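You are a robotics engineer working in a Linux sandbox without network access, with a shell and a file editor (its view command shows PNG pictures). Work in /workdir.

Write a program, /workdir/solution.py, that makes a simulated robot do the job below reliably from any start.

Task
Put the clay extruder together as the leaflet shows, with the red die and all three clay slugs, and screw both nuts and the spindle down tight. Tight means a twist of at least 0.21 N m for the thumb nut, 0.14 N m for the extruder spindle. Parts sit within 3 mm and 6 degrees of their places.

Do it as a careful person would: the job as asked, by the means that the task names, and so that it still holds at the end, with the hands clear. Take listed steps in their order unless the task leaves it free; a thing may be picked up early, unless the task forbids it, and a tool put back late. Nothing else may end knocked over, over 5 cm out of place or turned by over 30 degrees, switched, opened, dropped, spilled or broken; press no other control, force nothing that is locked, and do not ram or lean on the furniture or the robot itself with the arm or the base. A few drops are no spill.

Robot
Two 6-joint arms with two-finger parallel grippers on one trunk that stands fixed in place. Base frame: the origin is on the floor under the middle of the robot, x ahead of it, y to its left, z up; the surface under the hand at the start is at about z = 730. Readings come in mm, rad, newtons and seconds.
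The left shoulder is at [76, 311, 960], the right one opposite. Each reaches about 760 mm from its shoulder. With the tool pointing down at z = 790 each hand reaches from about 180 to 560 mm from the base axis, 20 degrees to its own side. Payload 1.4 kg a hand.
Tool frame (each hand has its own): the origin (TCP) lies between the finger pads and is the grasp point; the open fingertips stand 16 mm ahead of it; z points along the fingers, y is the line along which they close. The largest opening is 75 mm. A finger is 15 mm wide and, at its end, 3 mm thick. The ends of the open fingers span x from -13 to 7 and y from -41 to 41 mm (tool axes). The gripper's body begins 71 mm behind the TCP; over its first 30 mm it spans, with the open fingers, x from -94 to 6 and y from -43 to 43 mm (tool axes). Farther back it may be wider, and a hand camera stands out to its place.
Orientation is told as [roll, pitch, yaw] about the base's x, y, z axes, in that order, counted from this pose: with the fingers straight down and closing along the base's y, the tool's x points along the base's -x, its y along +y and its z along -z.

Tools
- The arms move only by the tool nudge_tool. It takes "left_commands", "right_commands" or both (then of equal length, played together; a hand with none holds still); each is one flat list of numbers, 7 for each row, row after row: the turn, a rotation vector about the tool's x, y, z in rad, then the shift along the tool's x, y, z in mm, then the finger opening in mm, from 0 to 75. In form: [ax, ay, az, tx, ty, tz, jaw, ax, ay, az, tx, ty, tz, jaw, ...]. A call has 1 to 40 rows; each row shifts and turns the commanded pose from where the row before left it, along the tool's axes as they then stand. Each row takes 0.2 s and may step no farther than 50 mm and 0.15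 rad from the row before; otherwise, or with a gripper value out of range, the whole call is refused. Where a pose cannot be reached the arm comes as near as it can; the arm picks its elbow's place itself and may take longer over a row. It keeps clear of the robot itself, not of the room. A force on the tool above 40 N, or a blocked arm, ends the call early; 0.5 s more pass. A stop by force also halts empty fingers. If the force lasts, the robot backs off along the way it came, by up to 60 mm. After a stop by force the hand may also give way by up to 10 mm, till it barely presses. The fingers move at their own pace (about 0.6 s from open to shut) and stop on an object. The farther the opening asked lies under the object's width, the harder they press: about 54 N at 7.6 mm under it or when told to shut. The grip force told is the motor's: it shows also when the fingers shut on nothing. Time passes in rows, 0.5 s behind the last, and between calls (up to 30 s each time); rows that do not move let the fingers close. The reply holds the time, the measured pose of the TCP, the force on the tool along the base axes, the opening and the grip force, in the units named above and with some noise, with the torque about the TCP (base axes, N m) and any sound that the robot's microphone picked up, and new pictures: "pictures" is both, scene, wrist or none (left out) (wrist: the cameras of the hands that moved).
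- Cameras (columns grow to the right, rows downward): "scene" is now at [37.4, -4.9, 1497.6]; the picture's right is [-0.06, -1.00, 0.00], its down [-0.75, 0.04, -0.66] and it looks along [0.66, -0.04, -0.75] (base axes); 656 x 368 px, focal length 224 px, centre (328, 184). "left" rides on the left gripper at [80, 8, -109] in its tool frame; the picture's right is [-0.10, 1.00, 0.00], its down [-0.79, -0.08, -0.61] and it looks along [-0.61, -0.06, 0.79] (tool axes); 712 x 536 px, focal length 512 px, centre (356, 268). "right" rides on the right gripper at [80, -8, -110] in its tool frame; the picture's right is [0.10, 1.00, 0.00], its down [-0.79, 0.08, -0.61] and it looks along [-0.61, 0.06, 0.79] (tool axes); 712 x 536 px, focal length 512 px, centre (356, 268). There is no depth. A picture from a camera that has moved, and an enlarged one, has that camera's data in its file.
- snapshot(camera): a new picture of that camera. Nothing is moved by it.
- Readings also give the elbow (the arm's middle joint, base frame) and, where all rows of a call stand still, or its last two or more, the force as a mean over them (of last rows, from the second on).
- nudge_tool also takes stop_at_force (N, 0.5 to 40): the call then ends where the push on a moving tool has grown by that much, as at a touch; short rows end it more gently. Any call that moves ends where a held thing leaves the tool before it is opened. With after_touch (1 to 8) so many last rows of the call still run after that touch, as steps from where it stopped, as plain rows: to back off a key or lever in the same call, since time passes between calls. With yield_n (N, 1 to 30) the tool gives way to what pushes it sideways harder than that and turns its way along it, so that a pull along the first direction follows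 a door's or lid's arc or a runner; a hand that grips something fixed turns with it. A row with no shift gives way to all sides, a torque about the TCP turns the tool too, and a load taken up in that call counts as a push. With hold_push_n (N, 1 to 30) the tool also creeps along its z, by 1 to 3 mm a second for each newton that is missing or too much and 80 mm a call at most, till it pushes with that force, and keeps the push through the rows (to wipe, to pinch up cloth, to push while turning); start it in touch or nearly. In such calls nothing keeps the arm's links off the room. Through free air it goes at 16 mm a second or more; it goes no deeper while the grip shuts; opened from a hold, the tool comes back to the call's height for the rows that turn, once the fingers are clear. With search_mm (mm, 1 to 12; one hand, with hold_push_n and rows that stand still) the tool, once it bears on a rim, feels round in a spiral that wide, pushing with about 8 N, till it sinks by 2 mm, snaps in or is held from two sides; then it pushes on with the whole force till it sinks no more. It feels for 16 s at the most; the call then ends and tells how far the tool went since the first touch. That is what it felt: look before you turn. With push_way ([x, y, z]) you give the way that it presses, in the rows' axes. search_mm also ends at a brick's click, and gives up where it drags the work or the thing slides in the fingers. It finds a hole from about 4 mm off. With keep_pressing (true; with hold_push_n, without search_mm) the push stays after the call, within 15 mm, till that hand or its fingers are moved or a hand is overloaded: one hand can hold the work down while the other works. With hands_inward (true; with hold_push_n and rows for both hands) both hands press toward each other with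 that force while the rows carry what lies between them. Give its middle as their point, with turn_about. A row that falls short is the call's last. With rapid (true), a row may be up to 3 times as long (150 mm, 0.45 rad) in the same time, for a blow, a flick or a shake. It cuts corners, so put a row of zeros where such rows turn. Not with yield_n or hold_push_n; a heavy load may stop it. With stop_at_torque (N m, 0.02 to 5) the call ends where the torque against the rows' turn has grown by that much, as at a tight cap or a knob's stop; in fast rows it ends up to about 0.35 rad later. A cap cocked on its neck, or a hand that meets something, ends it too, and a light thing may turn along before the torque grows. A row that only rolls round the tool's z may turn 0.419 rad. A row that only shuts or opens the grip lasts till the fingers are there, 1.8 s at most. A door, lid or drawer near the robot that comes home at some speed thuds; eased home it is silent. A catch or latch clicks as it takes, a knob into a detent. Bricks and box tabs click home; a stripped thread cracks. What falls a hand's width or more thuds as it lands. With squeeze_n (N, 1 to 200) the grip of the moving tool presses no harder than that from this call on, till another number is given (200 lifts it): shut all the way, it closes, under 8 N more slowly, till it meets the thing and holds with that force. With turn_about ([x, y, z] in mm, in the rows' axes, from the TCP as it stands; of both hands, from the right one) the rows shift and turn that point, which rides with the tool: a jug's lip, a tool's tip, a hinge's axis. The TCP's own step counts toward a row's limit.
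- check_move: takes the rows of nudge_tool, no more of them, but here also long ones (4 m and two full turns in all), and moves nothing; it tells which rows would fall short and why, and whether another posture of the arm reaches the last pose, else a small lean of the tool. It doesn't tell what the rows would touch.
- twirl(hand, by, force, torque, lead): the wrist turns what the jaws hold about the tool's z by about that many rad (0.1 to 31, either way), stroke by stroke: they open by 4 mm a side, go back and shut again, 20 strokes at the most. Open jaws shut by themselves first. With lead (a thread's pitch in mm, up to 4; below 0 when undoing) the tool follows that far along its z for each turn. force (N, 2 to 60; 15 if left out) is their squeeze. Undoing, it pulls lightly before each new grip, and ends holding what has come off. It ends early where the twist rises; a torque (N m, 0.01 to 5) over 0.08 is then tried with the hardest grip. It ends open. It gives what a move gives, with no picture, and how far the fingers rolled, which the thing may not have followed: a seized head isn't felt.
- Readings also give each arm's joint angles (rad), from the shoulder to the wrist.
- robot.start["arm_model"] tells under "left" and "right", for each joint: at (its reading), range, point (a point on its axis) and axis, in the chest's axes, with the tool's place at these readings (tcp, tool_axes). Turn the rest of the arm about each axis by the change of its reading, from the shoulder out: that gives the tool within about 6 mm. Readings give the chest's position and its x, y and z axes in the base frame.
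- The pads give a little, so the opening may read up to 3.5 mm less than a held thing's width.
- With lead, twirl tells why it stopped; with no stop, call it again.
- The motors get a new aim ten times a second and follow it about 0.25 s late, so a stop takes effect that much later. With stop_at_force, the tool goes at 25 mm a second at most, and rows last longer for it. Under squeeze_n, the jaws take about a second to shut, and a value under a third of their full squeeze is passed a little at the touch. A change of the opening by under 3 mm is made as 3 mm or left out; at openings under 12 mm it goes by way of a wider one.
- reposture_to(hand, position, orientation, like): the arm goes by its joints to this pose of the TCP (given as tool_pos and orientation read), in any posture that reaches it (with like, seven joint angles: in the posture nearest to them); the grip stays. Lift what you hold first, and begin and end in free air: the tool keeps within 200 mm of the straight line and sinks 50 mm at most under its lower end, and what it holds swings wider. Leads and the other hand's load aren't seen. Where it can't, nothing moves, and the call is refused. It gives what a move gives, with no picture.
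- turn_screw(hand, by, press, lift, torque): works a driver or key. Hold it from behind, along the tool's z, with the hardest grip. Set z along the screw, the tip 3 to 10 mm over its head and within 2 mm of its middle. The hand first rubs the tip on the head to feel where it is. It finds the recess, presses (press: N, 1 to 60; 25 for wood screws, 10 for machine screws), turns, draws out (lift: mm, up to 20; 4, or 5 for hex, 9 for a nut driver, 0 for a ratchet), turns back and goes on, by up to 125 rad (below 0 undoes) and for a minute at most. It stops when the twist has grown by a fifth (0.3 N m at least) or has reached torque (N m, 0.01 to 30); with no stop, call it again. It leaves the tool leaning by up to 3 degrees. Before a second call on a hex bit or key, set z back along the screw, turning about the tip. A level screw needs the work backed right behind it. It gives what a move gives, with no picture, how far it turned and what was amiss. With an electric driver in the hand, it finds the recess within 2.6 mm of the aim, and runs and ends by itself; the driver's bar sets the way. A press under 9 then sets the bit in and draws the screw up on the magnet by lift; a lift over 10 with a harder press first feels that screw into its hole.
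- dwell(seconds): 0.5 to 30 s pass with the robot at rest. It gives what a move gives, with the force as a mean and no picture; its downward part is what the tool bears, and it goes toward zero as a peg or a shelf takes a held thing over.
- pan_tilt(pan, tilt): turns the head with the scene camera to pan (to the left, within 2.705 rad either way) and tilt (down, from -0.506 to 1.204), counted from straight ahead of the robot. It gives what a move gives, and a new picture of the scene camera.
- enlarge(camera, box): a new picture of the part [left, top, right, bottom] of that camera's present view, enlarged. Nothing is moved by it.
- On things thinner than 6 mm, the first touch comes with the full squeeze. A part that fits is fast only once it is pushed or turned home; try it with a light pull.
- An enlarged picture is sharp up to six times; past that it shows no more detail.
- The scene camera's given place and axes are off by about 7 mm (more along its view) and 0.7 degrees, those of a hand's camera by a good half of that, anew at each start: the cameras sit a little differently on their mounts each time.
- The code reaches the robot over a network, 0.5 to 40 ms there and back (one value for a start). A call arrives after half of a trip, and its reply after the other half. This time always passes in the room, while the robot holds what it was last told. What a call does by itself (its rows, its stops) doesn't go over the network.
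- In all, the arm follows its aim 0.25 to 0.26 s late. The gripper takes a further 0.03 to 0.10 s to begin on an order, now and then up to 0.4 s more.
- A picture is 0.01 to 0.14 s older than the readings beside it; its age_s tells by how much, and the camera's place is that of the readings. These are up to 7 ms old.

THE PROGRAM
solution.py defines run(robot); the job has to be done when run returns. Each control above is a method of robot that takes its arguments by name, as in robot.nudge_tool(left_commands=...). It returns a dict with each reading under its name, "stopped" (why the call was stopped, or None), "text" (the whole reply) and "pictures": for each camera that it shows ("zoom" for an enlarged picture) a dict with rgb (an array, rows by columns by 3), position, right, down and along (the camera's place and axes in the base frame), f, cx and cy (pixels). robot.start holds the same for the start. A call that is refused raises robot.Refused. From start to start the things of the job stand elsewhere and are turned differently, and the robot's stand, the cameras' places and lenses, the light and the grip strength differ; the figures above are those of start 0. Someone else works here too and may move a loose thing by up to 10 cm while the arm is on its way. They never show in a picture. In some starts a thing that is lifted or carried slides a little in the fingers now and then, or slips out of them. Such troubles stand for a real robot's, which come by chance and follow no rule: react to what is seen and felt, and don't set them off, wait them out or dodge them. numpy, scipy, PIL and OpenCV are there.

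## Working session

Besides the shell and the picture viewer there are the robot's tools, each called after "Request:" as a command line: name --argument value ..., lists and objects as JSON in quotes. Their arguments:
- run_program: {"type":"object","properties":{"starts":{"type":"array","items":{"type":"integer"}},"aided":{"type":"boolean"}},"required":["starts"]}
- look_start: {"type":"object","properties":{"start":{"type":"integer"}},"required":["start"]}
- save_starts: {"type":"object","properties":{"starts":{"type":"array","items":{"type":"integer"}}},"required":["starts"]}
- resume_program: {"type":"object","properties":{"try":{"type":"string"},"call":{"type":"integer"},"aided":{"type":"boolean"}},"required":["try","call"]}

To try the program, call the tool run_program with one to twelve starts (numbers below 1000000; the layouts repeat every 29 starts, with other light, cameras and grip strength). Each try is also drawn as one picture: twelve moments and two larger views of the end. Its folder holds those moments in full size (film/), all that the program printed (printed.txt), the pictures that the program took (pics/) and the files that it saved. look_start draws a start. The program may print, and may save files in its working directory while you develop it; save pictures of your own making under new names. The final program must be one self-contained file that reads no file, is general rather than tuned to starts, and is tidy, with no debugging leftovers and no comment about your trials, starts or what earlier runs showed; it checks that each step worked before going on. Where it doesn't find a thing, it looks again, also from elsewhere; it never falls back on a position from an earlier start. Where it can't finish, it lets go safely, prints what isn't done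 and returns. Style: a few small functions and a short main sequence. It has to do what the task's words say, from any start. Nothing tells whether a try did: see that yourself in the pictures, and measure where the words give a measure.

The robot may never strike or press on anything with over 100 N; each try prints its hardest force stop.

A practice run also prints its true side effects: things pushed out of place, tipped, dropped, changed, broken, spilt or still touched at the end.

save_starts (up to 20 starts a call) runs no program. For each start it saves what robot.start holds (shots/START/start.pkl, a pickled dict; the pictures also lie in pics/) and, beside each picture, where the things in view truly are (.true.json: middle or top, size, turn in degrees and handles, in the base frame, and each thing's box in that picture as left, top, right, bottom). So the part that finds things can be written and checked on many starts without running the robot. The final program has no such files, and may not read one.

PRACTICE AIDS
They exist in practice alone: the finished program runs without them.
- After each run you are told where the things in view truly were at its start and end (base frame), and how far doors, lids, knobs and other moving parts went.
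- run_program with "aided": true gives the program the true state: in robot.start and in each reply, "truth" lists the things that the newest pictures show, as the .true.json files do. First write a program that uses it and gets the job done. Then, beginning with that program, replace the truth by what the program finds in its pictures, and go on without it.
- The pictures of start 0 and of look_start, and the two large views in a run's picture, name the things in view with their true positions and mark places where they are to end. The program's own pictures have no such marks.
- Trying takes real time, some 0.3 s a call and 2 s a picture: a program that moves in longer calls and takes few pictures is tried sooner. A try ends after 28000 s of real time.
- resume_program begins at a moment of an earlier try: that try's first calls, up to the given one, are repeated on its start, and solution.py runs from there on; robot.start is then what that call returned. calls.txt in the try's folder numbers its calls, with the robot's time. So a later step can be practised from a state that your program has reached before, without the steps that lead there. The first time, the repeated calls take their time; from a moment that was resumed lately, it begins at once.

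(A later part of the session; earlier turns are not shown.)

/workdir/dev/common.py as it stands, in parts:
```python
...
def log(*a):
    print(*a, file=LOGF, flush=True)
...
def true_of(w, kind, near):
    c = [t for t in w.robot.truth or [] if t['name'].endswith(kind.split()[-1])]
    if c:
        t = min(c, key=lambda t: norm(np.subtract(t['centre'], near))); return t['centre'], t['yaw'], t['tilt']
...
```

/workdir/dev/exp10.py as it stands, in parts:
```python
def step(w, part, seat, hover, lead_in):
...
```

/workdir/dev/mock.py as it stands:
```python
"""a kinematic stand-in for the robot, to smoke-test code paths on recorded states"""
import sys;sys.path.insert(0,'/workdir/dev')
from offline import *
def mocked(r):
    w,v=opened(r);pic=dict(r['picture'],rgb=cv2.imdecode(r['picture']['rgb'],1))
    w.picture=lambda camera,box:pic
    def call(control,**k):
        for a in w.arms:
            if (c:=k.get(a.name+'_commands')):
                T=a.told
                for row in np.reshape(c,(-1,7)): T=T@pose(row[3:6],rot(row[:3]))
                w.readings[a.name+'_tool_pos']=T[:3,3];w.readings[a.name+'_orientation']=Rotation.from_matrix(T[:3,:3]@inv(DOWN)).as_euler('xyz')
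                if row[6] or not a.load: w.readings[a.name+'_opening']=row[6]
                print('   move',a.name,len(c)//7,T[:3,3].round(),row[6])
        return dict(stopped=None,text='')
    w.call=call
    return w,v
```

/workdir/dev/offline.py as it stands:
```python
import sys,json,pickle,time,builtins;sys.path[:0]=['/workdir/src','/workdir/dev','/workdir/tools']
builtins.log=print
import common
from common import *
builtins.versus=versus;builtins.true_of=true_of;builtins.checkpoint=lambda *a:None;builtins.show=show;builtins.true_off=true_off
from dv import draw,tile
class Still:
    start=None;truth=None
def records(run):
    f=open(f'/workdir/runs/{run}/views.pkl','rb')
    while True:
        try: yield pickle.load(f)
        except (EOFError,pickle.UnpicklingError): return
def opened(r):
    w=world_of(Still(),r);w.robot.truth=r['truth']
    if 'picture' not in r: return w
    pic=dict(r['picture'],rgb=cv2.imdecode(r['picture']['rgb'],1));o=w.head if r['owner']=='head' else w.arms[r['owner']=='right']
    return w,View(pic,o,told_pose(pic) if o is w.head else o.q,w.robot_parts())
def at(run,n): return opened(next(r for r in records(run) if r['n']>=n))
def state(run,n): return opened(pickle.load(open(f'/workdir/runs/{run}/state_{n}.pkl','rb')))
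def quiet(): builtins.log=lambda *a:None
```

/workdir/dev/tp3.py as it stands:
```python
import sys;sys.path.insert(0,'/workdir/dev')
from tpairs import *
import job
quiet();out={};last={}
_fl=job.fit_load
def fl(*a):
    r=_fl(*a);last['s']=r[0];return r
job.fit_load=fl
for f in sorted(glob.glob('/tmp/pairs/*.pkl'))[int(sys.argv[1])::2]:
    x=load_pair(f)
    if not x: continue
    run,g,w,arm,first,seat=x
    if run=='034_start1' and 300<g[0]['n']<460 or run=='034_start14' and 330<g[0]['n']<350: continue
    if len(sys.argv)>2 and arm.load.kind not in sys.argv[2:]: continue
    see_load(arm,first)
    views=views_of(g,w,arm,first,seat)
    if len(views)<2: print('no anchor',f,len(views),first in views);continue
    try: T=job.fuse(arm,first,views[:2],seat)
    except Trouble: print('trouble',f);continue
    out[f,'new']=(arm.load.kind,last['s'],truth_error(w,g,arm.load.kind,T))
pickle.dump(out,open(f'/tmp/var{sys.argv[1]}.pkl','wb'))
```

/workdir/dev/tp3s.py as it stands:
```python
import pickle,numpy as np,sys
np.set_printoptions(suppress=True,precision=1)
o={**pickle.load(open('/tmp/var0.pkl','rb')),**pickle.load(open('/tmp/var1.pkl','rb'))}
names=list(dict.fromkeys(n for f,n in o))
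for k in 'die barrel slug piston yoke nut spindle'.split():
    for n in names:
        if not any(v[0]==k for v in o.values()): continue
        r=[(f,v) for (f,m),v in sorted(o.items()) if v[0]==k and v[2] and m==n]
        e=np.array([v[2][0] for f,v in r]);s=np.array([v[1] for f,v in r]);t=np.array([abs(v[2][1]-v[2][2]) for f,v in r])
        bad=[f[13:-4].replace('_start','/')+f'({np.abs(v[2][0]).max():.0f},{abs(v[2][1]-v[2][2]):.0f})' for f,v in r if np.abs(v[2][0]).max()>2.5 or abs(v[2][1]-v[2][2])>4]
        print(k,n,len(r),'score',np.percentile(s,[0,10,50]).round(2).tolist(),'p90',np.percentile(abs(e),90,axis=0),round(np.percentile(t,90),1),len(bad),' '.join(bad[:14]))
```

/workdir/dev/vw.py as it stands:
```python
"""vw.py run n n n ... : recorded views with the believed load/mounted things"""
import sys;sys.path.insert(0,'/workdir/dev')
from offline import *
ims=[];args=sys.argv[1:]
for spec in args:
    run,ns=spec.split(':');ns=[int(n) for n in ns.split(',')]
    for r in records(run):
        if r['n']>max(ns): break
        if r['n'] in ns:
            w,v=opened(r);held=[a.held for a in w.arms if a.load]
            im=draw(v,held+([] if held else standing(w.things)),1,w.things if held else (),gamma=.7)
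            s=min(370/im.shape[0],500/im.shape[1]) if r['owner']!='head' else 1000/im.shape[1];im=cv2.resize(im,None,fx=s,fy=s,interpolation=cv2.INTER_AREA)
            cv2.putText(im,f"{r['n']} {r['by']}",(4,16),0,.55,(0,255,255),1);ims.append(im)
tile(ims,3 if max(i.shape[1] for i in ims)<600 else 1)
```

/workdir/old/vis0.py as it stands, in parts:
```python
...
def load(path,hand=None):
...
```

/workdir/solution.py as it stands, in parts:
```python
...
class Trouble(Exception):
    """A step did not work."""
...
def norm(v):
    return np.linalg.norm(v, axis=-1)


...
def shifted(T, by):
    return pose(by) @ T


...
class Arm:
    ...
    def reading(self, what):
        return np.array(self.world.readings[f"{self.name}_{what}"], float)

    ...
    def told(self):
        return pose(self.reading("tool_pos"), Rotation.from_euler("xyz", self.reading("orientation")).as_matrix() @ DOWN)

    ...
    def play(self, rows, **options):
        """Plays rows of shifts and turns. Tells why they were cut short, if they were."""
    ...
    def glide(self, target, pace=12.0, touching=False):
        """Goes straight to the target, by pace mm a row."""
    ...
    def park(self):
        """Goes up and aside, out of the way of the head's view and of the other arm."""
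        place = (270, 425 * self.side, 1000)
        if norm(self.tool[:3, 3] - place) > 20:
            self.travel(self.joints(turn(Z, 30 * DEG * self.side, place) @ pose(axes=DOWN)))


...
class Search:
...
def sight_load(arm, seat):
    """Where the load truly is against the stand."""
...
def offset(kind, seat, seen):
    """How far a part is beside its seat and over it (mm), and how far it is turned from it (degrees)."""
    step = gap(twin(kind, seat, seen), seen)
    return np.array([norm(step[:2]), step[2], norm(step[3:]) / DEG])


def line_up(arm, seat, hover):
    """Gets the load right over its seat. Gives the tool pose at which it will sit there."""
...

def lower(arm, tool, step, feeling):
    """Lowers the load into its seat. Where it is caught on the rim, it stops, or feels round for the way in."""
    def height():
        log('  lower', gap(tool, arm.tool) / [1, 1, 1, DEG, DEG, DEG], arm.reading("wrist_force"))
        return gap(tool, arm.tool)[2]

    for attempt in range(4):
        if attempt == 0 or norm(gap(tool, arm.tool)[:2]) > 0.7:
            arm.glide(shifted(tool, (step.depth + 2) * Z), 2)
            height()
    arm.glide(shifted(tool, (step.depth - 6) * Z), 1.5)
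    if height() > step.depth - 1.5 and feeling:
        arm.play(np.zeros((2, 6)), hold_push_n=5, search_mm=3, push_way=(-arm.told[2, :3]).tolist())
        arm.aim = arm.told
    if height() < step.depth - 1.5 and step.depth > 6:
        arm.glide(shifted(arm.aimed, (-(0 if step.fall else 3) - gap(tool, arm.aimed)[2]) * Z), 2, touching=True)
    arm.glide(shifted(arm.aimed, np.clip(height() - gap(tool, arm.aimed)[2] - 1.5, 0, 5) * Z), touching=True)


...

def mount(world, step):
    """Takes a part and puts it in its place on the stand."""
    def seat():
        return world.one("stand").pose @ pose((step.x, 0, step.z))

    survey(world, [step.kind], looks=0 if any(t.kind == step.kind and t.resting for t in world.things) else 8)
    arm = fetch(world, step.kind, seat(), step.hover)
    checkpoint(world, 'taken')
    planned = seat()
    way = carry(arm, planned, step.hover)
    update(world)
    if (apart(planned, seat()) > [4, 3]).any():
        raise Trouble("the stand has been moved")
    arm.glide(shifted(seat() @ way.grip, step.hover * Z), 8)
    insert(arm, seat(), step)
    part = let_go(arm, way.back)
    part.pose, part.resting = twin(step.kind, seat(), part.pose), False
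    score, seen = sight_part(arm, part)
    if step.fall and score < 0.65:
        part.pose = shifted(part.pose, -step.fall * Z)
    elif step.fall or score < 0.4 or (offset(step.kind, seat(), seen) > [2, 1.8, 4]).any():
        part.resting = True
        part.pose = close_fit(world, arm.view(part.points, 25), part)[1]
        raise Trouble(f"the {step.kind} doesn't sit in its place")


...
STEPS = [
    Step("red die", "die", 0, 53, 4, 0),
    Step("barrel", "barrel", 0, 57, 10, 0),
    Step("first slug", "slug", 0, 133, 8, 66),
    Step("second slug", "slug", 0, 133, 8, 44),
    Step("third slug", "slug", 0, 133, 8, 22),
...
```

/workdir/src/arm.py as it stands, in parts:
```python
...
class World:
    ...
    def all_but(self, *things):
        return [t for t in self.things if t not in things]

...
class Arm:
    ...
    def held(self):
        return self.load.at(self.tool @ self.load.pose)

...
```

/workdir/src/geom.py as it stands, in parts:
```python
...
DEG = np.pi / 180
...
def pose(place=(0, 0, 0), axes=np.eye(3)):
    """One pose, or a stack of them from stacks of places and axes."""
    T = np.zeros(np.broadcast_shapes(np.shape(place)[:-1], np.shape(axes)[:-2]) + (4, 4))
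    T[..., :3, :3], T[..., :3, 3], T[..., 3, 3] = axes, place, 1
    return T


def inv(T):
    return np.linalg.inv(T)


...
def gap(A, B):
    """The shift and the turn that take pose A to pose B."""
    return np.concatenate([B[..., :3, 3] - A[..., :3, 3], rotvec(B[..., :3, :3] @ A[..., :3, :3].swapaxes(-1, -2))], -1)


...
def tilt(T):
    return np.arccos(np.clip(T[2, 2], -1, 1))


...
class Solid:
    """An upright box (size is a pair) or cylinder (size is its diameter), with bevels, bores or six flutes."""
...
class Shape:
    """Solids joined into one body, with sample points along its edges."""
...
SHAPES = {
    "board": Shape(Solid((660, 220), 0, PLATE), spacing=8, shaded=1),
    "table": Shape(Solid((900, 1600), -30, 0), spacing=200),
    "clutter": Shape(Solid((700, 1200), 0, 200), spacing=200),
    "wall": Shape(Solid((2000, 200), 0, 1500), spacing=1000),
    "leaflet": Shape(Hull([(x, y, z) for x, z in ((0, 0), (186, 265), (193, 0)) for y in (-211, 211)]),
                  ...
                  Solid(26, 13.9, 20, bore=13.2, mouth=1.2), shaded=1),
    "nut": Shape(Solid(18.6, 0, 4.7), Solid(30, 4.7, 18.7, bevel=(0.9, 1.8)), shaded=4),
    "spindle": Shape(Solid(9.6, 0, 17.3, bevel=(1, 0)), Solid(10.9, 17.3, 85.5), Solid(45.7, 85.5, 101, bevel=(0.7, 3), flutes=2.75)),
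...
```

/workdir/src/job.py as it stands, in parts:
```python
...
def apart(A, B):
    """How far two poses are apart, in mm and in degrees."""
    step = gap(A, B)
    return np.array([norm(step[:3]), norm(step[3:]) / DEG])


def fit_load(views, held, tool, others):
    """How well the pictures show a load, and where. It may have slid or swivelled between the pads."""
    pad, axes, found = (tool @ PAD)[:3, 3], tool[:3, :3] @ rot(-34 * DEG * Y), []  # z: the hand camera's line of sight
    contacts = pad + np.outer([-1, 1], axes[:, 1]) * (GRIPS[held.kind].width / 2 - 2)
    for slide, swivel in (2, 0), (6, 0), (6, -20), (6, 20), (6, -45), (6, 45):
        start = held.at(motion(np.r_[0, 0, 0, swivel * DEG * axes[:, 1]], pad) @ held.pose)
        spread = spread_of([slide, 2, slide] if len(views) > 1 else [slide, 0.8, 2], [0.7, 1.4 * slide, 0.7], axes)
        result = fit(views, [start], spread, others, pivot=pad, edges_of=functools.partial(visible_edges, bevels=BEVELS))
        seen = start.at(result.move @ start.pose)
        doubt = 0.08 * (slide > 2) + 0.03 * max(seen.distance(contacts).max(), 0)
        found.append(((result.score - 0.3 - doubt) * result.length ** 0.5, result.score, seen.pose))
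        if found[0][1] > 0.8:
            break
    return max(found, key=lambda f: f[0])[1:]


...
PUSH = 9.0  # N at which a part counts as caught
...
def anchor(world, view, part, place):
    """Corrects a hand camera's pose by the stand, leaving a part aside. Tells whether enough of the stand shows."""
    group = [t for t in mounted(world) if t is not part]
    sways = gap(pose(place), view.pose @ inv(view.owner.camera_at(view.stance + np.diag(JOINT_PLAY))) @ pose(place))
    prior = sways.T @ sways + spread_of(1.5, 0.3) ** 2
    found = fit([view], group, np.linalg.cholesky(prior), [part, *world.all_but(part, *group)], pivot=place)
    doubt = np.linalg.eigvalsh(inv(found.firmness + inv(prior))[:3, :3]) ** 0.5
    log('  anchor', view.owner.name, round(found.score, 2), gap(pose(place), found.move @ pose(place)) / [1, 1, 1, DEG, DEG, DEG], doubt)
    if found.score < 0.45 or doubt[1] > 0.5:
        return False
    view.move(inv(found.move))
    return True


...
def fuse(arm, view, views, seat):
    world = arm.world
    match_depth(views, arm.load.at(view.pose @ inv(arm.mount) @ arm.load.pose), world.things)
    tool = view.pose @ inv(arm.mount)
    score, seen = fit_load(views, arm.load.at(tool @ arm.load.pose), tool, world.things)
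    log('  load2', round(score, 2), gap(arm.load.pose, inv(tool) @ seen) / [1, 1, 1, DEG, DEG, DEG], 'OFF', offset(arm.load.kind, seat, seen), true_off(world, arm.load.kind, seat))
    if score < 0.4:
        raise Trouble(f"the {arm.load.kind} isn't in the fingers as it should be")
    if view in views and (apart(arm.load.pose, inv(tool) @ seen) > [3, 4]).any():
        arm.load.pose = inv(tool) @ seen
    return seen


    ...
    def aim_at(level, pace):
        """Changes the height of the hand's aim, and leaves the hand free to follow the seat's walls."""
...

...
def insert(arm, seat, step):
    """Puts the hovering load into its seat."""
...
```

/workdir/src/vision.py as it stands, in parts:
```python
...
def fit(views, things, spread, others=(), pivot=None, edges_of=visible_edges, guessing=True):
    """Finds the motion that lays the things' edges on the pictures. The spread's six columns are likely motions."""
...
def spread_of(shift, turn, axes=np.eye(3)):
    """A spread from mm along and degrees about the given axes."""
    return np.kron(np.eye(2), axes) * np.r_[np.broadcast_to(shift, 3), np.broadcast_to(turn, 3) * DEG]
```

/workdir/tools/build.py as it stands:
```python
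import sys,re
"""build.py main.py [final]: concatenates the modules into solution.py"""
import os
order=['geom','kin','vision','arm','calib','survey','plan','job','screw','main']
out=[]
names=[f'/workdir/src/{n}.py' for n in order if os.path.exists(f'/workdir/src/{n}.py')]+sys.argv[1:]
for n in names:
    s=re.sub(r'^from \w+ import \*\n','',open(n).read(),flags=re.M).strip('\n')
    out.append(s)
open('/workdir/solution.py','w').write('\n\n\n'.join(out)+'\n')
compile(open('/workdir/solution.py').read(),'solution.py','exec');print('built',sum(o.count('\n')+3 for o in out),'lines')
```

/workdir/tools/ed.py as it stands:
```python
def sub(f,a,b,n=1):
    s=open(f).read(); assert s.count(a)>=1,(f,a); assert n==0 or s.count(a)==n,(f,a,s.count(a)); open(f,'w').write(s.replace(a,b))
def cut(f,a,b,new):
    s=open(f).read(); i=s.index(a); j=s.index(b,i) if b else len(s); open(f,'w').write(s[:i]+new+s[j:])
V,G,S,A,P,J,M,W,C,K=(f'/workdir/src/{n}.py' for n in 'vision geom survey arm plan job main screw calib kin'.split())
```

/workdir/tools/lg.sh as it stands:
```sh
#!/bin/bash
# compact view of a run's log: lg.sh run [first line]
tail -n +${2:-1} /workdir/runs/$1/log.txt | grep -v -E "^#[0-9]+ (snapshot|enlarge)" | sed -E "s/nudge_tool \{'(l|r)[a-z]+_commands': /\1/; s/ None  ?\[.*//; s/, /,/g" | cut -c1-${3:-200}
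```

```bash
cd /workdir; export OMP_NUM_THREADS=1; cat > dev/grasps.py <<'E'
"""collects the recorded pictures of grasp and carry"""
import sys;sys.path.insert(0,'/workdir/dev')
from offline import *
import os;os.makedirs('/tmp/grasps',exist_ok=True)
for run in sys.argv[1:]:
    for r in records(run):
        if r['by'] in('grasp','carry'):
            k=[a[3][0] for a in r['arms'] if a[3]][0]
            pickle.dump(r,open(f'/tmp/grasps/{k}_{run}_{r["n"]:04d}.pkl','wb'))
E
python dev/grasps.py $(cd runs; ls -d 034_* 035_*); ls /tmp/grasps | cut -d_ -f1 | uniq -c
cat > dev/tg.py <<'E'
import sys;sys.path.insert(0,'/workdir/dev')
from offline import *
import glob,job,geom
quiet()
variant=sys.argv[1]
if 'bore' in variant: SHAPES['nut']=Shape(Solid(18.6, 0, 4.7,bore=7.6), Solid(30, 4.7, 18.7, bevel=(0.9, 1.8)), shaded=4)
out=[]
for k in sys.argv[2:]:
  for f in sorted(glob.glob(f'/tmp/grasps/{k}_*')):
    w,v=opened(pickle.load(open(f,'rb')));arm=v.owner;t0=time.time()
    s,T=fit_load([v],arm.held,arm.tool,w.things);r=true_of(w,k,arm.held.middle)
    if r: out.append((f[12:-4],s,tilt(T)/DEG,r[2],gap(arm.load.pose,inv(arm.tool)@T)/[1,1,1,DEG,DEG,DEG],time.time()-t0))
  e=np.array([abs(o[2]-o[3]) for o in out])
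  print(variant,k,len(out),np.percentile([o[1] for o in out],[0,10,50]),np.percentile(e,[50,90]),np.mean([o[5] for o in out]))
  for o in out:
    if abs(o[2]-o[3])>6 or o[1]<.5: print('  ',o[0],round(o[1],2),round(o[2]),o[3],o[4])
  out=[]
E
(python dev/tg.py base nut > /tmp/o0 & python dev/tg.py bore nut >/tmp/o1; wait); cat /tmp/o0 /tmp/o1
```

```text
     49 barrel
     48 die
     91 nut
     40 piston
    145 slug
     35 spindle
     56 yoke
base nut 91 [0.63 0.69 0.87] [0.78 3.12] 0.3863393160013052
   nut_034_start15_0661 0.7 1 7 [-0.18 -0.11  0.13  0.12 -0.19  0.04]
   nut_035_start43_0577 0.72 23 90 [ -9.07  -0.73  12.08  -0.04 -66.56   0.05]
   nut_035_start43_0579 0.66 1 67 [-0.28  0.16  0.17 -0.1  -0.98  0.04]
   nut_035_start43_0667 0.68 0 80 [-0.08  0.08  0.08 -0.06 -0.37  0.02]
   nut_035_start44_0637 0.68 12 19 [ 0.28  0.05 -0.48 -0.05  0.06 -0.02]
   nut_035_start44_0639 0.69 1 8 [-0.07 -0.02 -0.12 -0.01 -0.33 -0.  ]
bore nut 91 [0.61 0.68 0.86] [0.78 2.42] 0.38607845725593987
   nut_034_start15_0661 0.7 1 7 [-0.18 -0.11  0.13  0.12 -0.19  0.04]
   nut_035_start43_0579 0.66 1 67 [-0.28  0.16  0.17 -0.1  -0.98  0.04]
   nut_035_start43_0667 0.68 0 80 [-0.08  0.08  0.08 -0.06 -0.37  0.02]
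   nut_035_start44_0637 0.68 12 19 [ 0.28  0.05 -0.48 -0.05  0.06 -0.02]
   nut_035_start44_0639 0.69 1 8 [-0.07 -0.02 -0.12 -0.01 -0.33 -0.  ]
```

```bash
cd /workdir; export OMP_NUM_THREADS=1; PYTHONPATH=tools python - <<'E'
from ed import *
sub(G,'Solid(18.6, 0, 4.7)','Solid(18.6, 0, 4.7, bore=7.6)')
sub(J,'''    for slide, swivel in (2, 0), (6, 0), (6, -20), (6, 20), (6, -45), (6, 45):
''','''    for slide, swivel, roll in (2, 0, 0.7), (6, 0, 0.7), (4, 0, 7), (6, -20, 0.7), (6, 20, 0.7), (6, -45, 0.7), (6, 45, 0.7):
''')
sub(J,"[0.7, 1.4 * slide, 0.7], axes)","[roll, 1.4 * slide, roll], axes)")
E
(python dev/tg.py roll nut piston die > /tmp/o0 & python dev/tg.py roll slug spindle yoke barrel >/tmp/o1; wait); cat /tmp/o0 /tmp/o1; python - <<'E'
import sys;sys.path.insert(0,'/workdir/dev')
from offline import *
w,v=opened(pickle.load(open('/tmp/grasps/nut_035_start43_0577.pkl','rb')));arm=v.owner
s,T=fit_load([v],arm.held,arm.tool,w.things);print(s,gap(arm.load.pose,inv(arm.tool)@T)/[1,1,1,DEG,DEG,DEG])
E
```

```text
roll nut 91 [0.63 0.69 0.86] [0.77 2.42] 0.4360802881010286
   nut_034_start15_0661 0.7 1 7 [-0.18 -0.11  0.13  0.12 -0.19  0.04]
   nut_035_start43_0579 0.66 1 67 [-0.28  0.16  0.17 -0.1  -0.98  0.04]
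   nut_035_start43_0667 0.68 0 80 [-0.08  0.08  0.08 -0.06 -0.37  0.02]
   nut_035_start44_0637 0.68 12 19 [ 0.28  0.05 -0.48 -0.05  0.06 -0.02]
   nut_035_start44_0639 0.69 1 8 [-0.07 -0.02 -0.12 -0.01 -0.33 -0.  ]
roll piston 40 [0.82 0.87 0.91] [0.34 0.65] 0.17935996651649475
roll die 48 [0.86 0.93 0.99] [0.54 1.33] 0.1559686909119288
roll slug 145 [0.32 0.93 0.97] [0.35 0.76] 0.19383730066233668
   slug_034_start13_0321 0.83 2 17 [ 0.59  0.08 -1.06  0.11  1.19 -0.15]
   slug_034_start1_0373 0.75 30 49 [-18.37   1.12   3.08  -0.02 -30.22   0.  ]
   slug_034_start1_0375 0.6 2 44 [ 0.95  1.22  1.47 -0.16 -1.37  0.4 ]
   slug_034_start1_0453 0.32 3 2 [-2.8   1.37 -4.94 -0.03  2.97  0.54]
   slug_034_start1_0456 0.45 6 0 [-0.39 -1.89  5.78 -0.07 -5.86 -0.77]
roll spindle 35 [0.6  0.63 0.76] [0.61 1.31] 0.8998197487422398
   spindle_035_start38_0778 0.62 51 78 [-21.68  -0.58  43.78  -0.14 -30.74   0.22]
   spindle_035_start38_0780 0.61 0 30 [-1.01 -0.22  0.72  0.19 -0.77 -0.08]
roll yoke 56 [0.81 0.9  0.95] [0.33 0.81] 0.21230463044984
roll barrel 49 [0.9  0.92 0.95] [0.32 0.75] 0.14245815666354433
0.7957258100595659 [-1.19  2.59 -0.48 -0.74 -0.13 13.31]
```

```bash
cd /workdir; export OMP_NUM_THREADS=1; n=$(grep -n "^#778" runs/035_start38/log.txt | cut -d: -f1); tools/lg.sh 035_start38 $((n-30)) 170 | grep -v -E "follow|seed|watch|anchor" | sed -E 's/ stand \(.*//' | head -36; python dev/vw.py 035_start38:778,780,789,792,794,801
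```

```text
FETCH spindle [ 507.5 -281.7  755.8] tilt 79 TRUE d[-2.5 -6.7 -1.2] tilt 78 right 1.03 55.0 pitch 80 roll 0 False
#761 r1} t=1083.5 [274.9,-425.2,999.5] F[-0.2,-0.7,0.1] M[0.0,-0.01,0.01] o=58.7 g=0.1
#762 r16} t=1087.2 [512.6,-227.2,823.0] F[-1.4,0.1,-0.1] M[0.02,-0.04,-0.01] o=58.7 g=0.0
  close spindle 0.30,0.67,79
  seen spindle [ 505.  -282.5  758.9] tilt 79 TRUE d[-5.  -7.5  1.9] tilt 78 shift [-2.45 -0.79  3.07] [4.98 1.75] moved []
#771 r4} t=1090.3 [525.6,-235.8,787.1] F[-2.2,0.0,0.4] M[0.01,-0.03,0.05] o=58.7 g=0.1
#772 r4} t=1091.7 [528.5,-239.3,776.9] F[-0.7,-0.2,0.5] M[0.02,0.0,-0.02] o=58.7 g=0.1
#773 r1} t=1092.4 [529.1,-238.7,773.9] F[1.6,0.8,-1.3] M[-0.01,-0.03,0.02] o=58.7 g=0.1
#774 r1} t=1093.1 [528.6,-239.6,775.4] F[-2.2,-0.7,0.6] M[0.01,-0.06,0.03] o=58.7 g=0.1
#775 r1} t=1093.8 [529.2,-238.1,775.9] F[0.3,0.7,-0.2] M[0.0,0.0,0.0] o=58.7 g=0.0
  miss [-0.28 -0.47 -0.15]
#776 r1,'squeeze_n': 200} t=1095.3 [529.6,-237.9,777.1] F[-0.8,0.4,0.1] M[-0.02,0.0,0.0] o=45.0 g=50.1
#777 r6} t=1097.0 [529.0,-237.3,804.1] F[0.4,0.1,-2.3] M[0.01,-0.04,-0.01] o=45.0 g=49.3
  load 0.62 [-21.68  -0.58  43.78  -0.14 -30.74   0.22]
  held spindle [ 517.  -277.7  768. ] tilt 51 TRUE d[  7.   -2.7 -16. ] tilt 78
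CHECKPOINT taken 778 241
#779 r24} t=1103.6 [506.5,9.0,1066.0] F[-1.9,-1.8,-2.8] M[0.05,-0.01,0.03] o=45.0 g=50.0
  load 0.61 [-1.01 -0.22  0.72  0.19 -0.77 -0.08]
#788 r4} t=1107.6 [510.7,7.8,1034.0] F[0.8,0.4,-0.2] M[-0.01,0.04,-0.01] o=45.0 g=48.9
  load 0.64 [-1.31  0.08  0.72  0.04 -1.22 -0.05]
#790 l17} t=1114.2 [458.9,123.7,966.9] F[0.3,0.8,0.5] M[0.01,0.02,-0.02] o=74.9 g=0.0
#792 l13} t=1119.4 [359.7,31.8,945.6] F[-1.0,0.0,0.0] M[0.01,0.02,-0.03] o=74.9 g=0.0
  load2 0.68 [ 23.93  -0.18 -43.71   0.22  30.77  -0.42] OFF [48.26 28.48 29.94] TRUE [-17.  -14.   21.5] yaw -94.0 tilt 30
#794 r27} t=1127.6 [509.2,9.0,1031.5] F[0.0,0.4,-1.5] M[-0.03,-0.02,0.02] o=45.0 g=50.1
  load 0.48 [-3.04  2.21 -2.04 -1.13 -0.22  1.05]
#796 l13} t=1133.5 [486.8,116.0,968.7] F[-1.2,0.7,0.7] M[0.02,-0.03,-0.02] o=74.9 g=0.1
#798 l15} t=1139.2 [393.9,52.6,937.9] F[-1.0,0.5,0.1] M[-0.05,-0.02,0.0] o=74.9 g=0.0
  load2 0.59 [ 26.56   0.39 -42.53   0.19  31.17  -0.21] OFF [ 3.18 15.27  1.81] TRUE [ 1.   2.  15.5] yaw -98.0 tilt 1
#800 r2} t=1142.3 [508.4,7.6,1034.1] F[1.5,-0.4,-0.7] M[-0.03,0.02,-0.01] o=45.0 g=50.2
  load 0.55 [ 0.59  0.42 -0.83 -0.28  0.28  0.22]
#802 l6} t=1146.4 [440.3,98.8,942.5] F[-1.0,-0.1,-0.5] M[0.03,0.02,-0.02] o=74.9 g=0.0
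#804 l11} t=1151.1 [362.0,30.8,932.1] F[-1.0,1.0,0.7] M[0.01,-0.01,-0.01] o=74.9 g=0.1
  load2 0.54 [ 26.43  -0.15 -42.2    0.03  31.38  -0.59] OFF [ 0.77 17.59  0.61] TRUE [ 2.   0.  17.5] yaw -98.0 tilt 2
#806 r3} t=1154.5 [506.8,7.6,1030.4] F[0.6,0.6,-0.1] M[-0.01,0.02,-0.03] o=45.0 g=50.5
  lower [-0.5   0.16 14.01 -0.14  0.08  0.13] [ 0.6  0.6 -0.1]
#807 r7} t=1156.4 [508.0,8.9,1024.3] F[-1.1,-0.7,0.7] M[-0.07,0.12,-0.01] o=45.0 g=50.1
```

View /tmp/m.png

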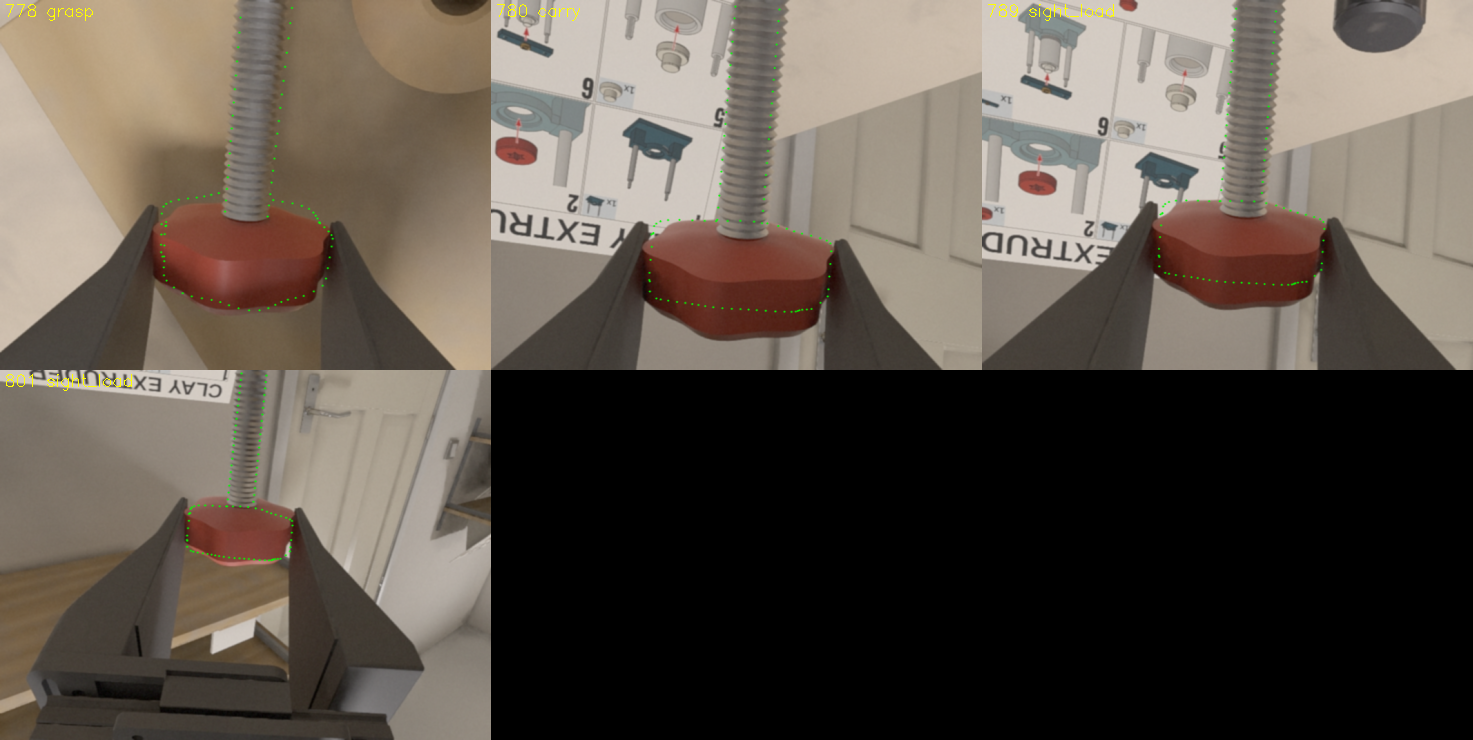

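```bash
cd /workdir; export OMP_NUM_THREADS=1; PYTHONPATH=tools python - <<'E'
from ed import *
sub(J,'''        result = fit(views, [start], spread, others, pivot=pad''','''        if held.kind == "spindle":
            spread = joined(spread, spread_of(0, [0, 0, 15], start.pose[:3, :3]))
        result = fit(views, [start], spread, others, pivot=pad''')
sub(J,'''    if view in views and (apart(arm.load.pose, inv(tool) @ seen) > [3, 4]).any():''','''    if (apart(arm.load.pose, inv(tool) @ seen) > ([3, 4] if view in views else [12, 8])).any():''')
sub(J,'''    prior = sways.T @ sways + spread_of(1.5, 0.3) ** 2
    found = fit([view], group, np.linalg.cholesky(prior), [part, *world.all_but(part, *group)], pivot=place)
    doubt = np.linalg.eigvalsh(inv(found.firmness + inv(prior))[:3, :3]) ** 0.5
''','''    spread = joined(sways.T, spread_of(1.5, 0.3))
    found = fit([view], group, spread, [part, *world.all_but(part, *group)], pivot=place)
    doubt = np.linalg.eigvalsh(inv(found.firmness + inv(spread @ spread.T))[:3, :3]) ** 0.5
''')
open(V,'a').write('''

def joined(*spreads):
    """The spread of several independent motions together."""
    return np.linalg.cholesky(sum(spread @ spread.T for spread in spreads))
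''')
E
tail -12 src/vision.py; (python dev/tg.py roll spindle > /tmp/o0 & python dev/tp3.py 1 spindle nut >/tmp/o1; wait; python dev/tp3.py 0 spindle nut); cat /tmp/o0 /tmp/o1; python dev/tp3s.py
```

```text
    guess, score, firmness = polish(edges, spread, pivot, guess, (5, 4, 3, 3))
    return Fit(motion(spread @ guess, pivot), score, firmness, sum(weights.sum() for _, (*_, weights) in edges))


def spread_of(shift, turn, axes=np.eye(3)):
    """A spread from mm along and degrees about the given axes."""
    return np.kron(np.eye(2), axes) * np.r_[np.broadcast_to(shift, 3), np.broadcast_to(turn, 3) * DEG]


def joined(*spreads):
    """The spread of several independent motions together."""
    return np.linalg.cholesky(sum(spread @ spread.T for spread in spreads))
no anchor /tmp/pairs/034_start24_0981.pkl 1 False
no anchor /tmp/pairs/034_start5_0794.pkl 1 False
roll spindle 35 [0.59 0.72 0.77] [0.51 1.19] 0.6914651121412004
nut new 138 score [0.51, 0.59, 0.74] p90 [1.5 1.8 1.7] 64.9 25 4/15_0681(2,4) 4/15_0723(3,4) 4/15_0726(1,8) 5/32_0646(12,4) 5/32_0650(9,2) 5/32_0653(5,2) 5/38_0664(3,1) 5/43_0588(1,63) 5/43_0598(3,65) 5/43_0601(2,67) 5/43_0604(2,70) 5/43_0607(2,69) 5/43_0613(2,65) 5/43_0616(2,65)
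spindle new 51 score [0.61, 0.65, 0.75] p90 [1.3 1.2 0.9] 0.8 1 4/24_0972(3,0)
```

```bash
cd /workdir; export OMP_NUM_THREADS=1; PYTHONPATH=tools python - <<'E'
from ed import *
cut(J,'def lower(','def mount(','''def aim_at(arm, tool, height, pace, **stops):
    """Aims the hand at a height over the tool pose, and leaves it free to follow the seat's walls."""
    arm.glide(shifted(arm.aimed, (height - gap(tool, arm.aimed)[2]) * Z), pace, touching=True, **stops)


def lower(arm, tool, step, feeling):
    """Lowers the load into its seat. Where it is caught on the rim, it stops, or feels round for the way in."""
    def height():
        log('  lower', gap(tool, arm.tool) / [1, 1, 1, DEG, DEG, DEG], arm.reading("wrist_force"))
        return gap(tool, arm.tool)[2]

    for _ in range(4):
        if not arm.glide(shifted(tool, (step.depth + 2) * Z), 2, stop_at_force=PUSH):
            return
        height()
        if norm(gap(tool, arm.tool)[:2]) < 0.7:
            break
    arm.glide(shifted(tool, (step.depth - 6) * Z), 1.5, stop_at_force=PUSH)
    if height() > step.depth - 1.5 and feeling:
        arm.play(np.zeros((2, 6)), hold_push_n=5, search_mm=3, push_way=(-arm.told[2, :3]).tolist())
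        arm.aim = arm.told
    if height() < step.depth - 1.5 and step.depth > 6:
        aim_at(arm, tool, 0 if step.fall else -3, 2, stop_at_force=PUSH)
    aim_at(arm, tool, max(height() - 1.5, gap(tool, arm.aimed)[2]), 12)


def insert(arm, seat, step):
    """Puts the hovering load into its seat."""
    for attempt in range(5):
        tool = line_up(arm, seat, step.hover)
        lower(arm, tool, step, feeling=attempt > 0 and not step.fall)
        if (offset(step.kind, seat, sight_load(arm, seat)) < [2, min(step.depth - 1.2, 3), 3.5]).all():
            return
        aim_at(arm, tool, step.hover, 3)
    raise Trouble(f"the {step.kind} doesn't go into its place")


''')
E
python - <<'E'
import sys;sys.path.insert(0,'/workdir/dev')
from mock import *
run,g=pickle.load(open('/tmp/pairs/035_start44_0441.pkl','rb'))
w,v=mocked(g[0]);arm=v.owner
lower(arm,shifted(arm.tool,-9.5*Z),STEPS[7],True);lower(arm,shifted(arm.tool,-9.5*Z),STEPS[5],True);arm.park()
E
python tools/build.py dev/common.py; wc -l solution.py
```

```text
   move left 3 [418. 174. 957.] 0.0
  lower [ 0.   0.   4.5  0.  -0.   0. ] [ 0.5 -0.2  0. ]
   move left 6 [418. 174. 949.] 0.0
  lower [ 0.   0.  -3.5  0.  -0.  -0. ] [ 0.5 -0.2  0. ]
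  lower [ 0.   0.  -3.5  0.  -0.  -0. ] [ 0.5 -0.2  0. ]
  lower [ 0.   0.  -3.5  0.  -0.  -0. ] [ 0.5 -0.2  0. ]
   move left 1 [418. 174. 949.] 0.0
   move left 1 [418. 174. 949.] 0.0
  lower [-0.  0. 10. -0. -0. -0.] [ 0.5 -0.2  0. ]
   move left 6 [418. 174. 941.] 0.0
  lower [-0. -0.  2. -0.  0. -0.] [ 0.5 -0.2  0. ]
  lower [-0. -0.  2. -0.  0. -0.] [ 0.5 -0.2  0. ]
   move left 3 [418. 174. 936.] 0.0
  lower [ 0.  0. -3. -0.  0.  0.] [ 0.5 -0.2  0. ]
   move left 1 [418. 174. 936.] 0.0
   move left 13 [ 271.  427. 1000.] 0.0
built 2030 lines
2028 solution.py
```

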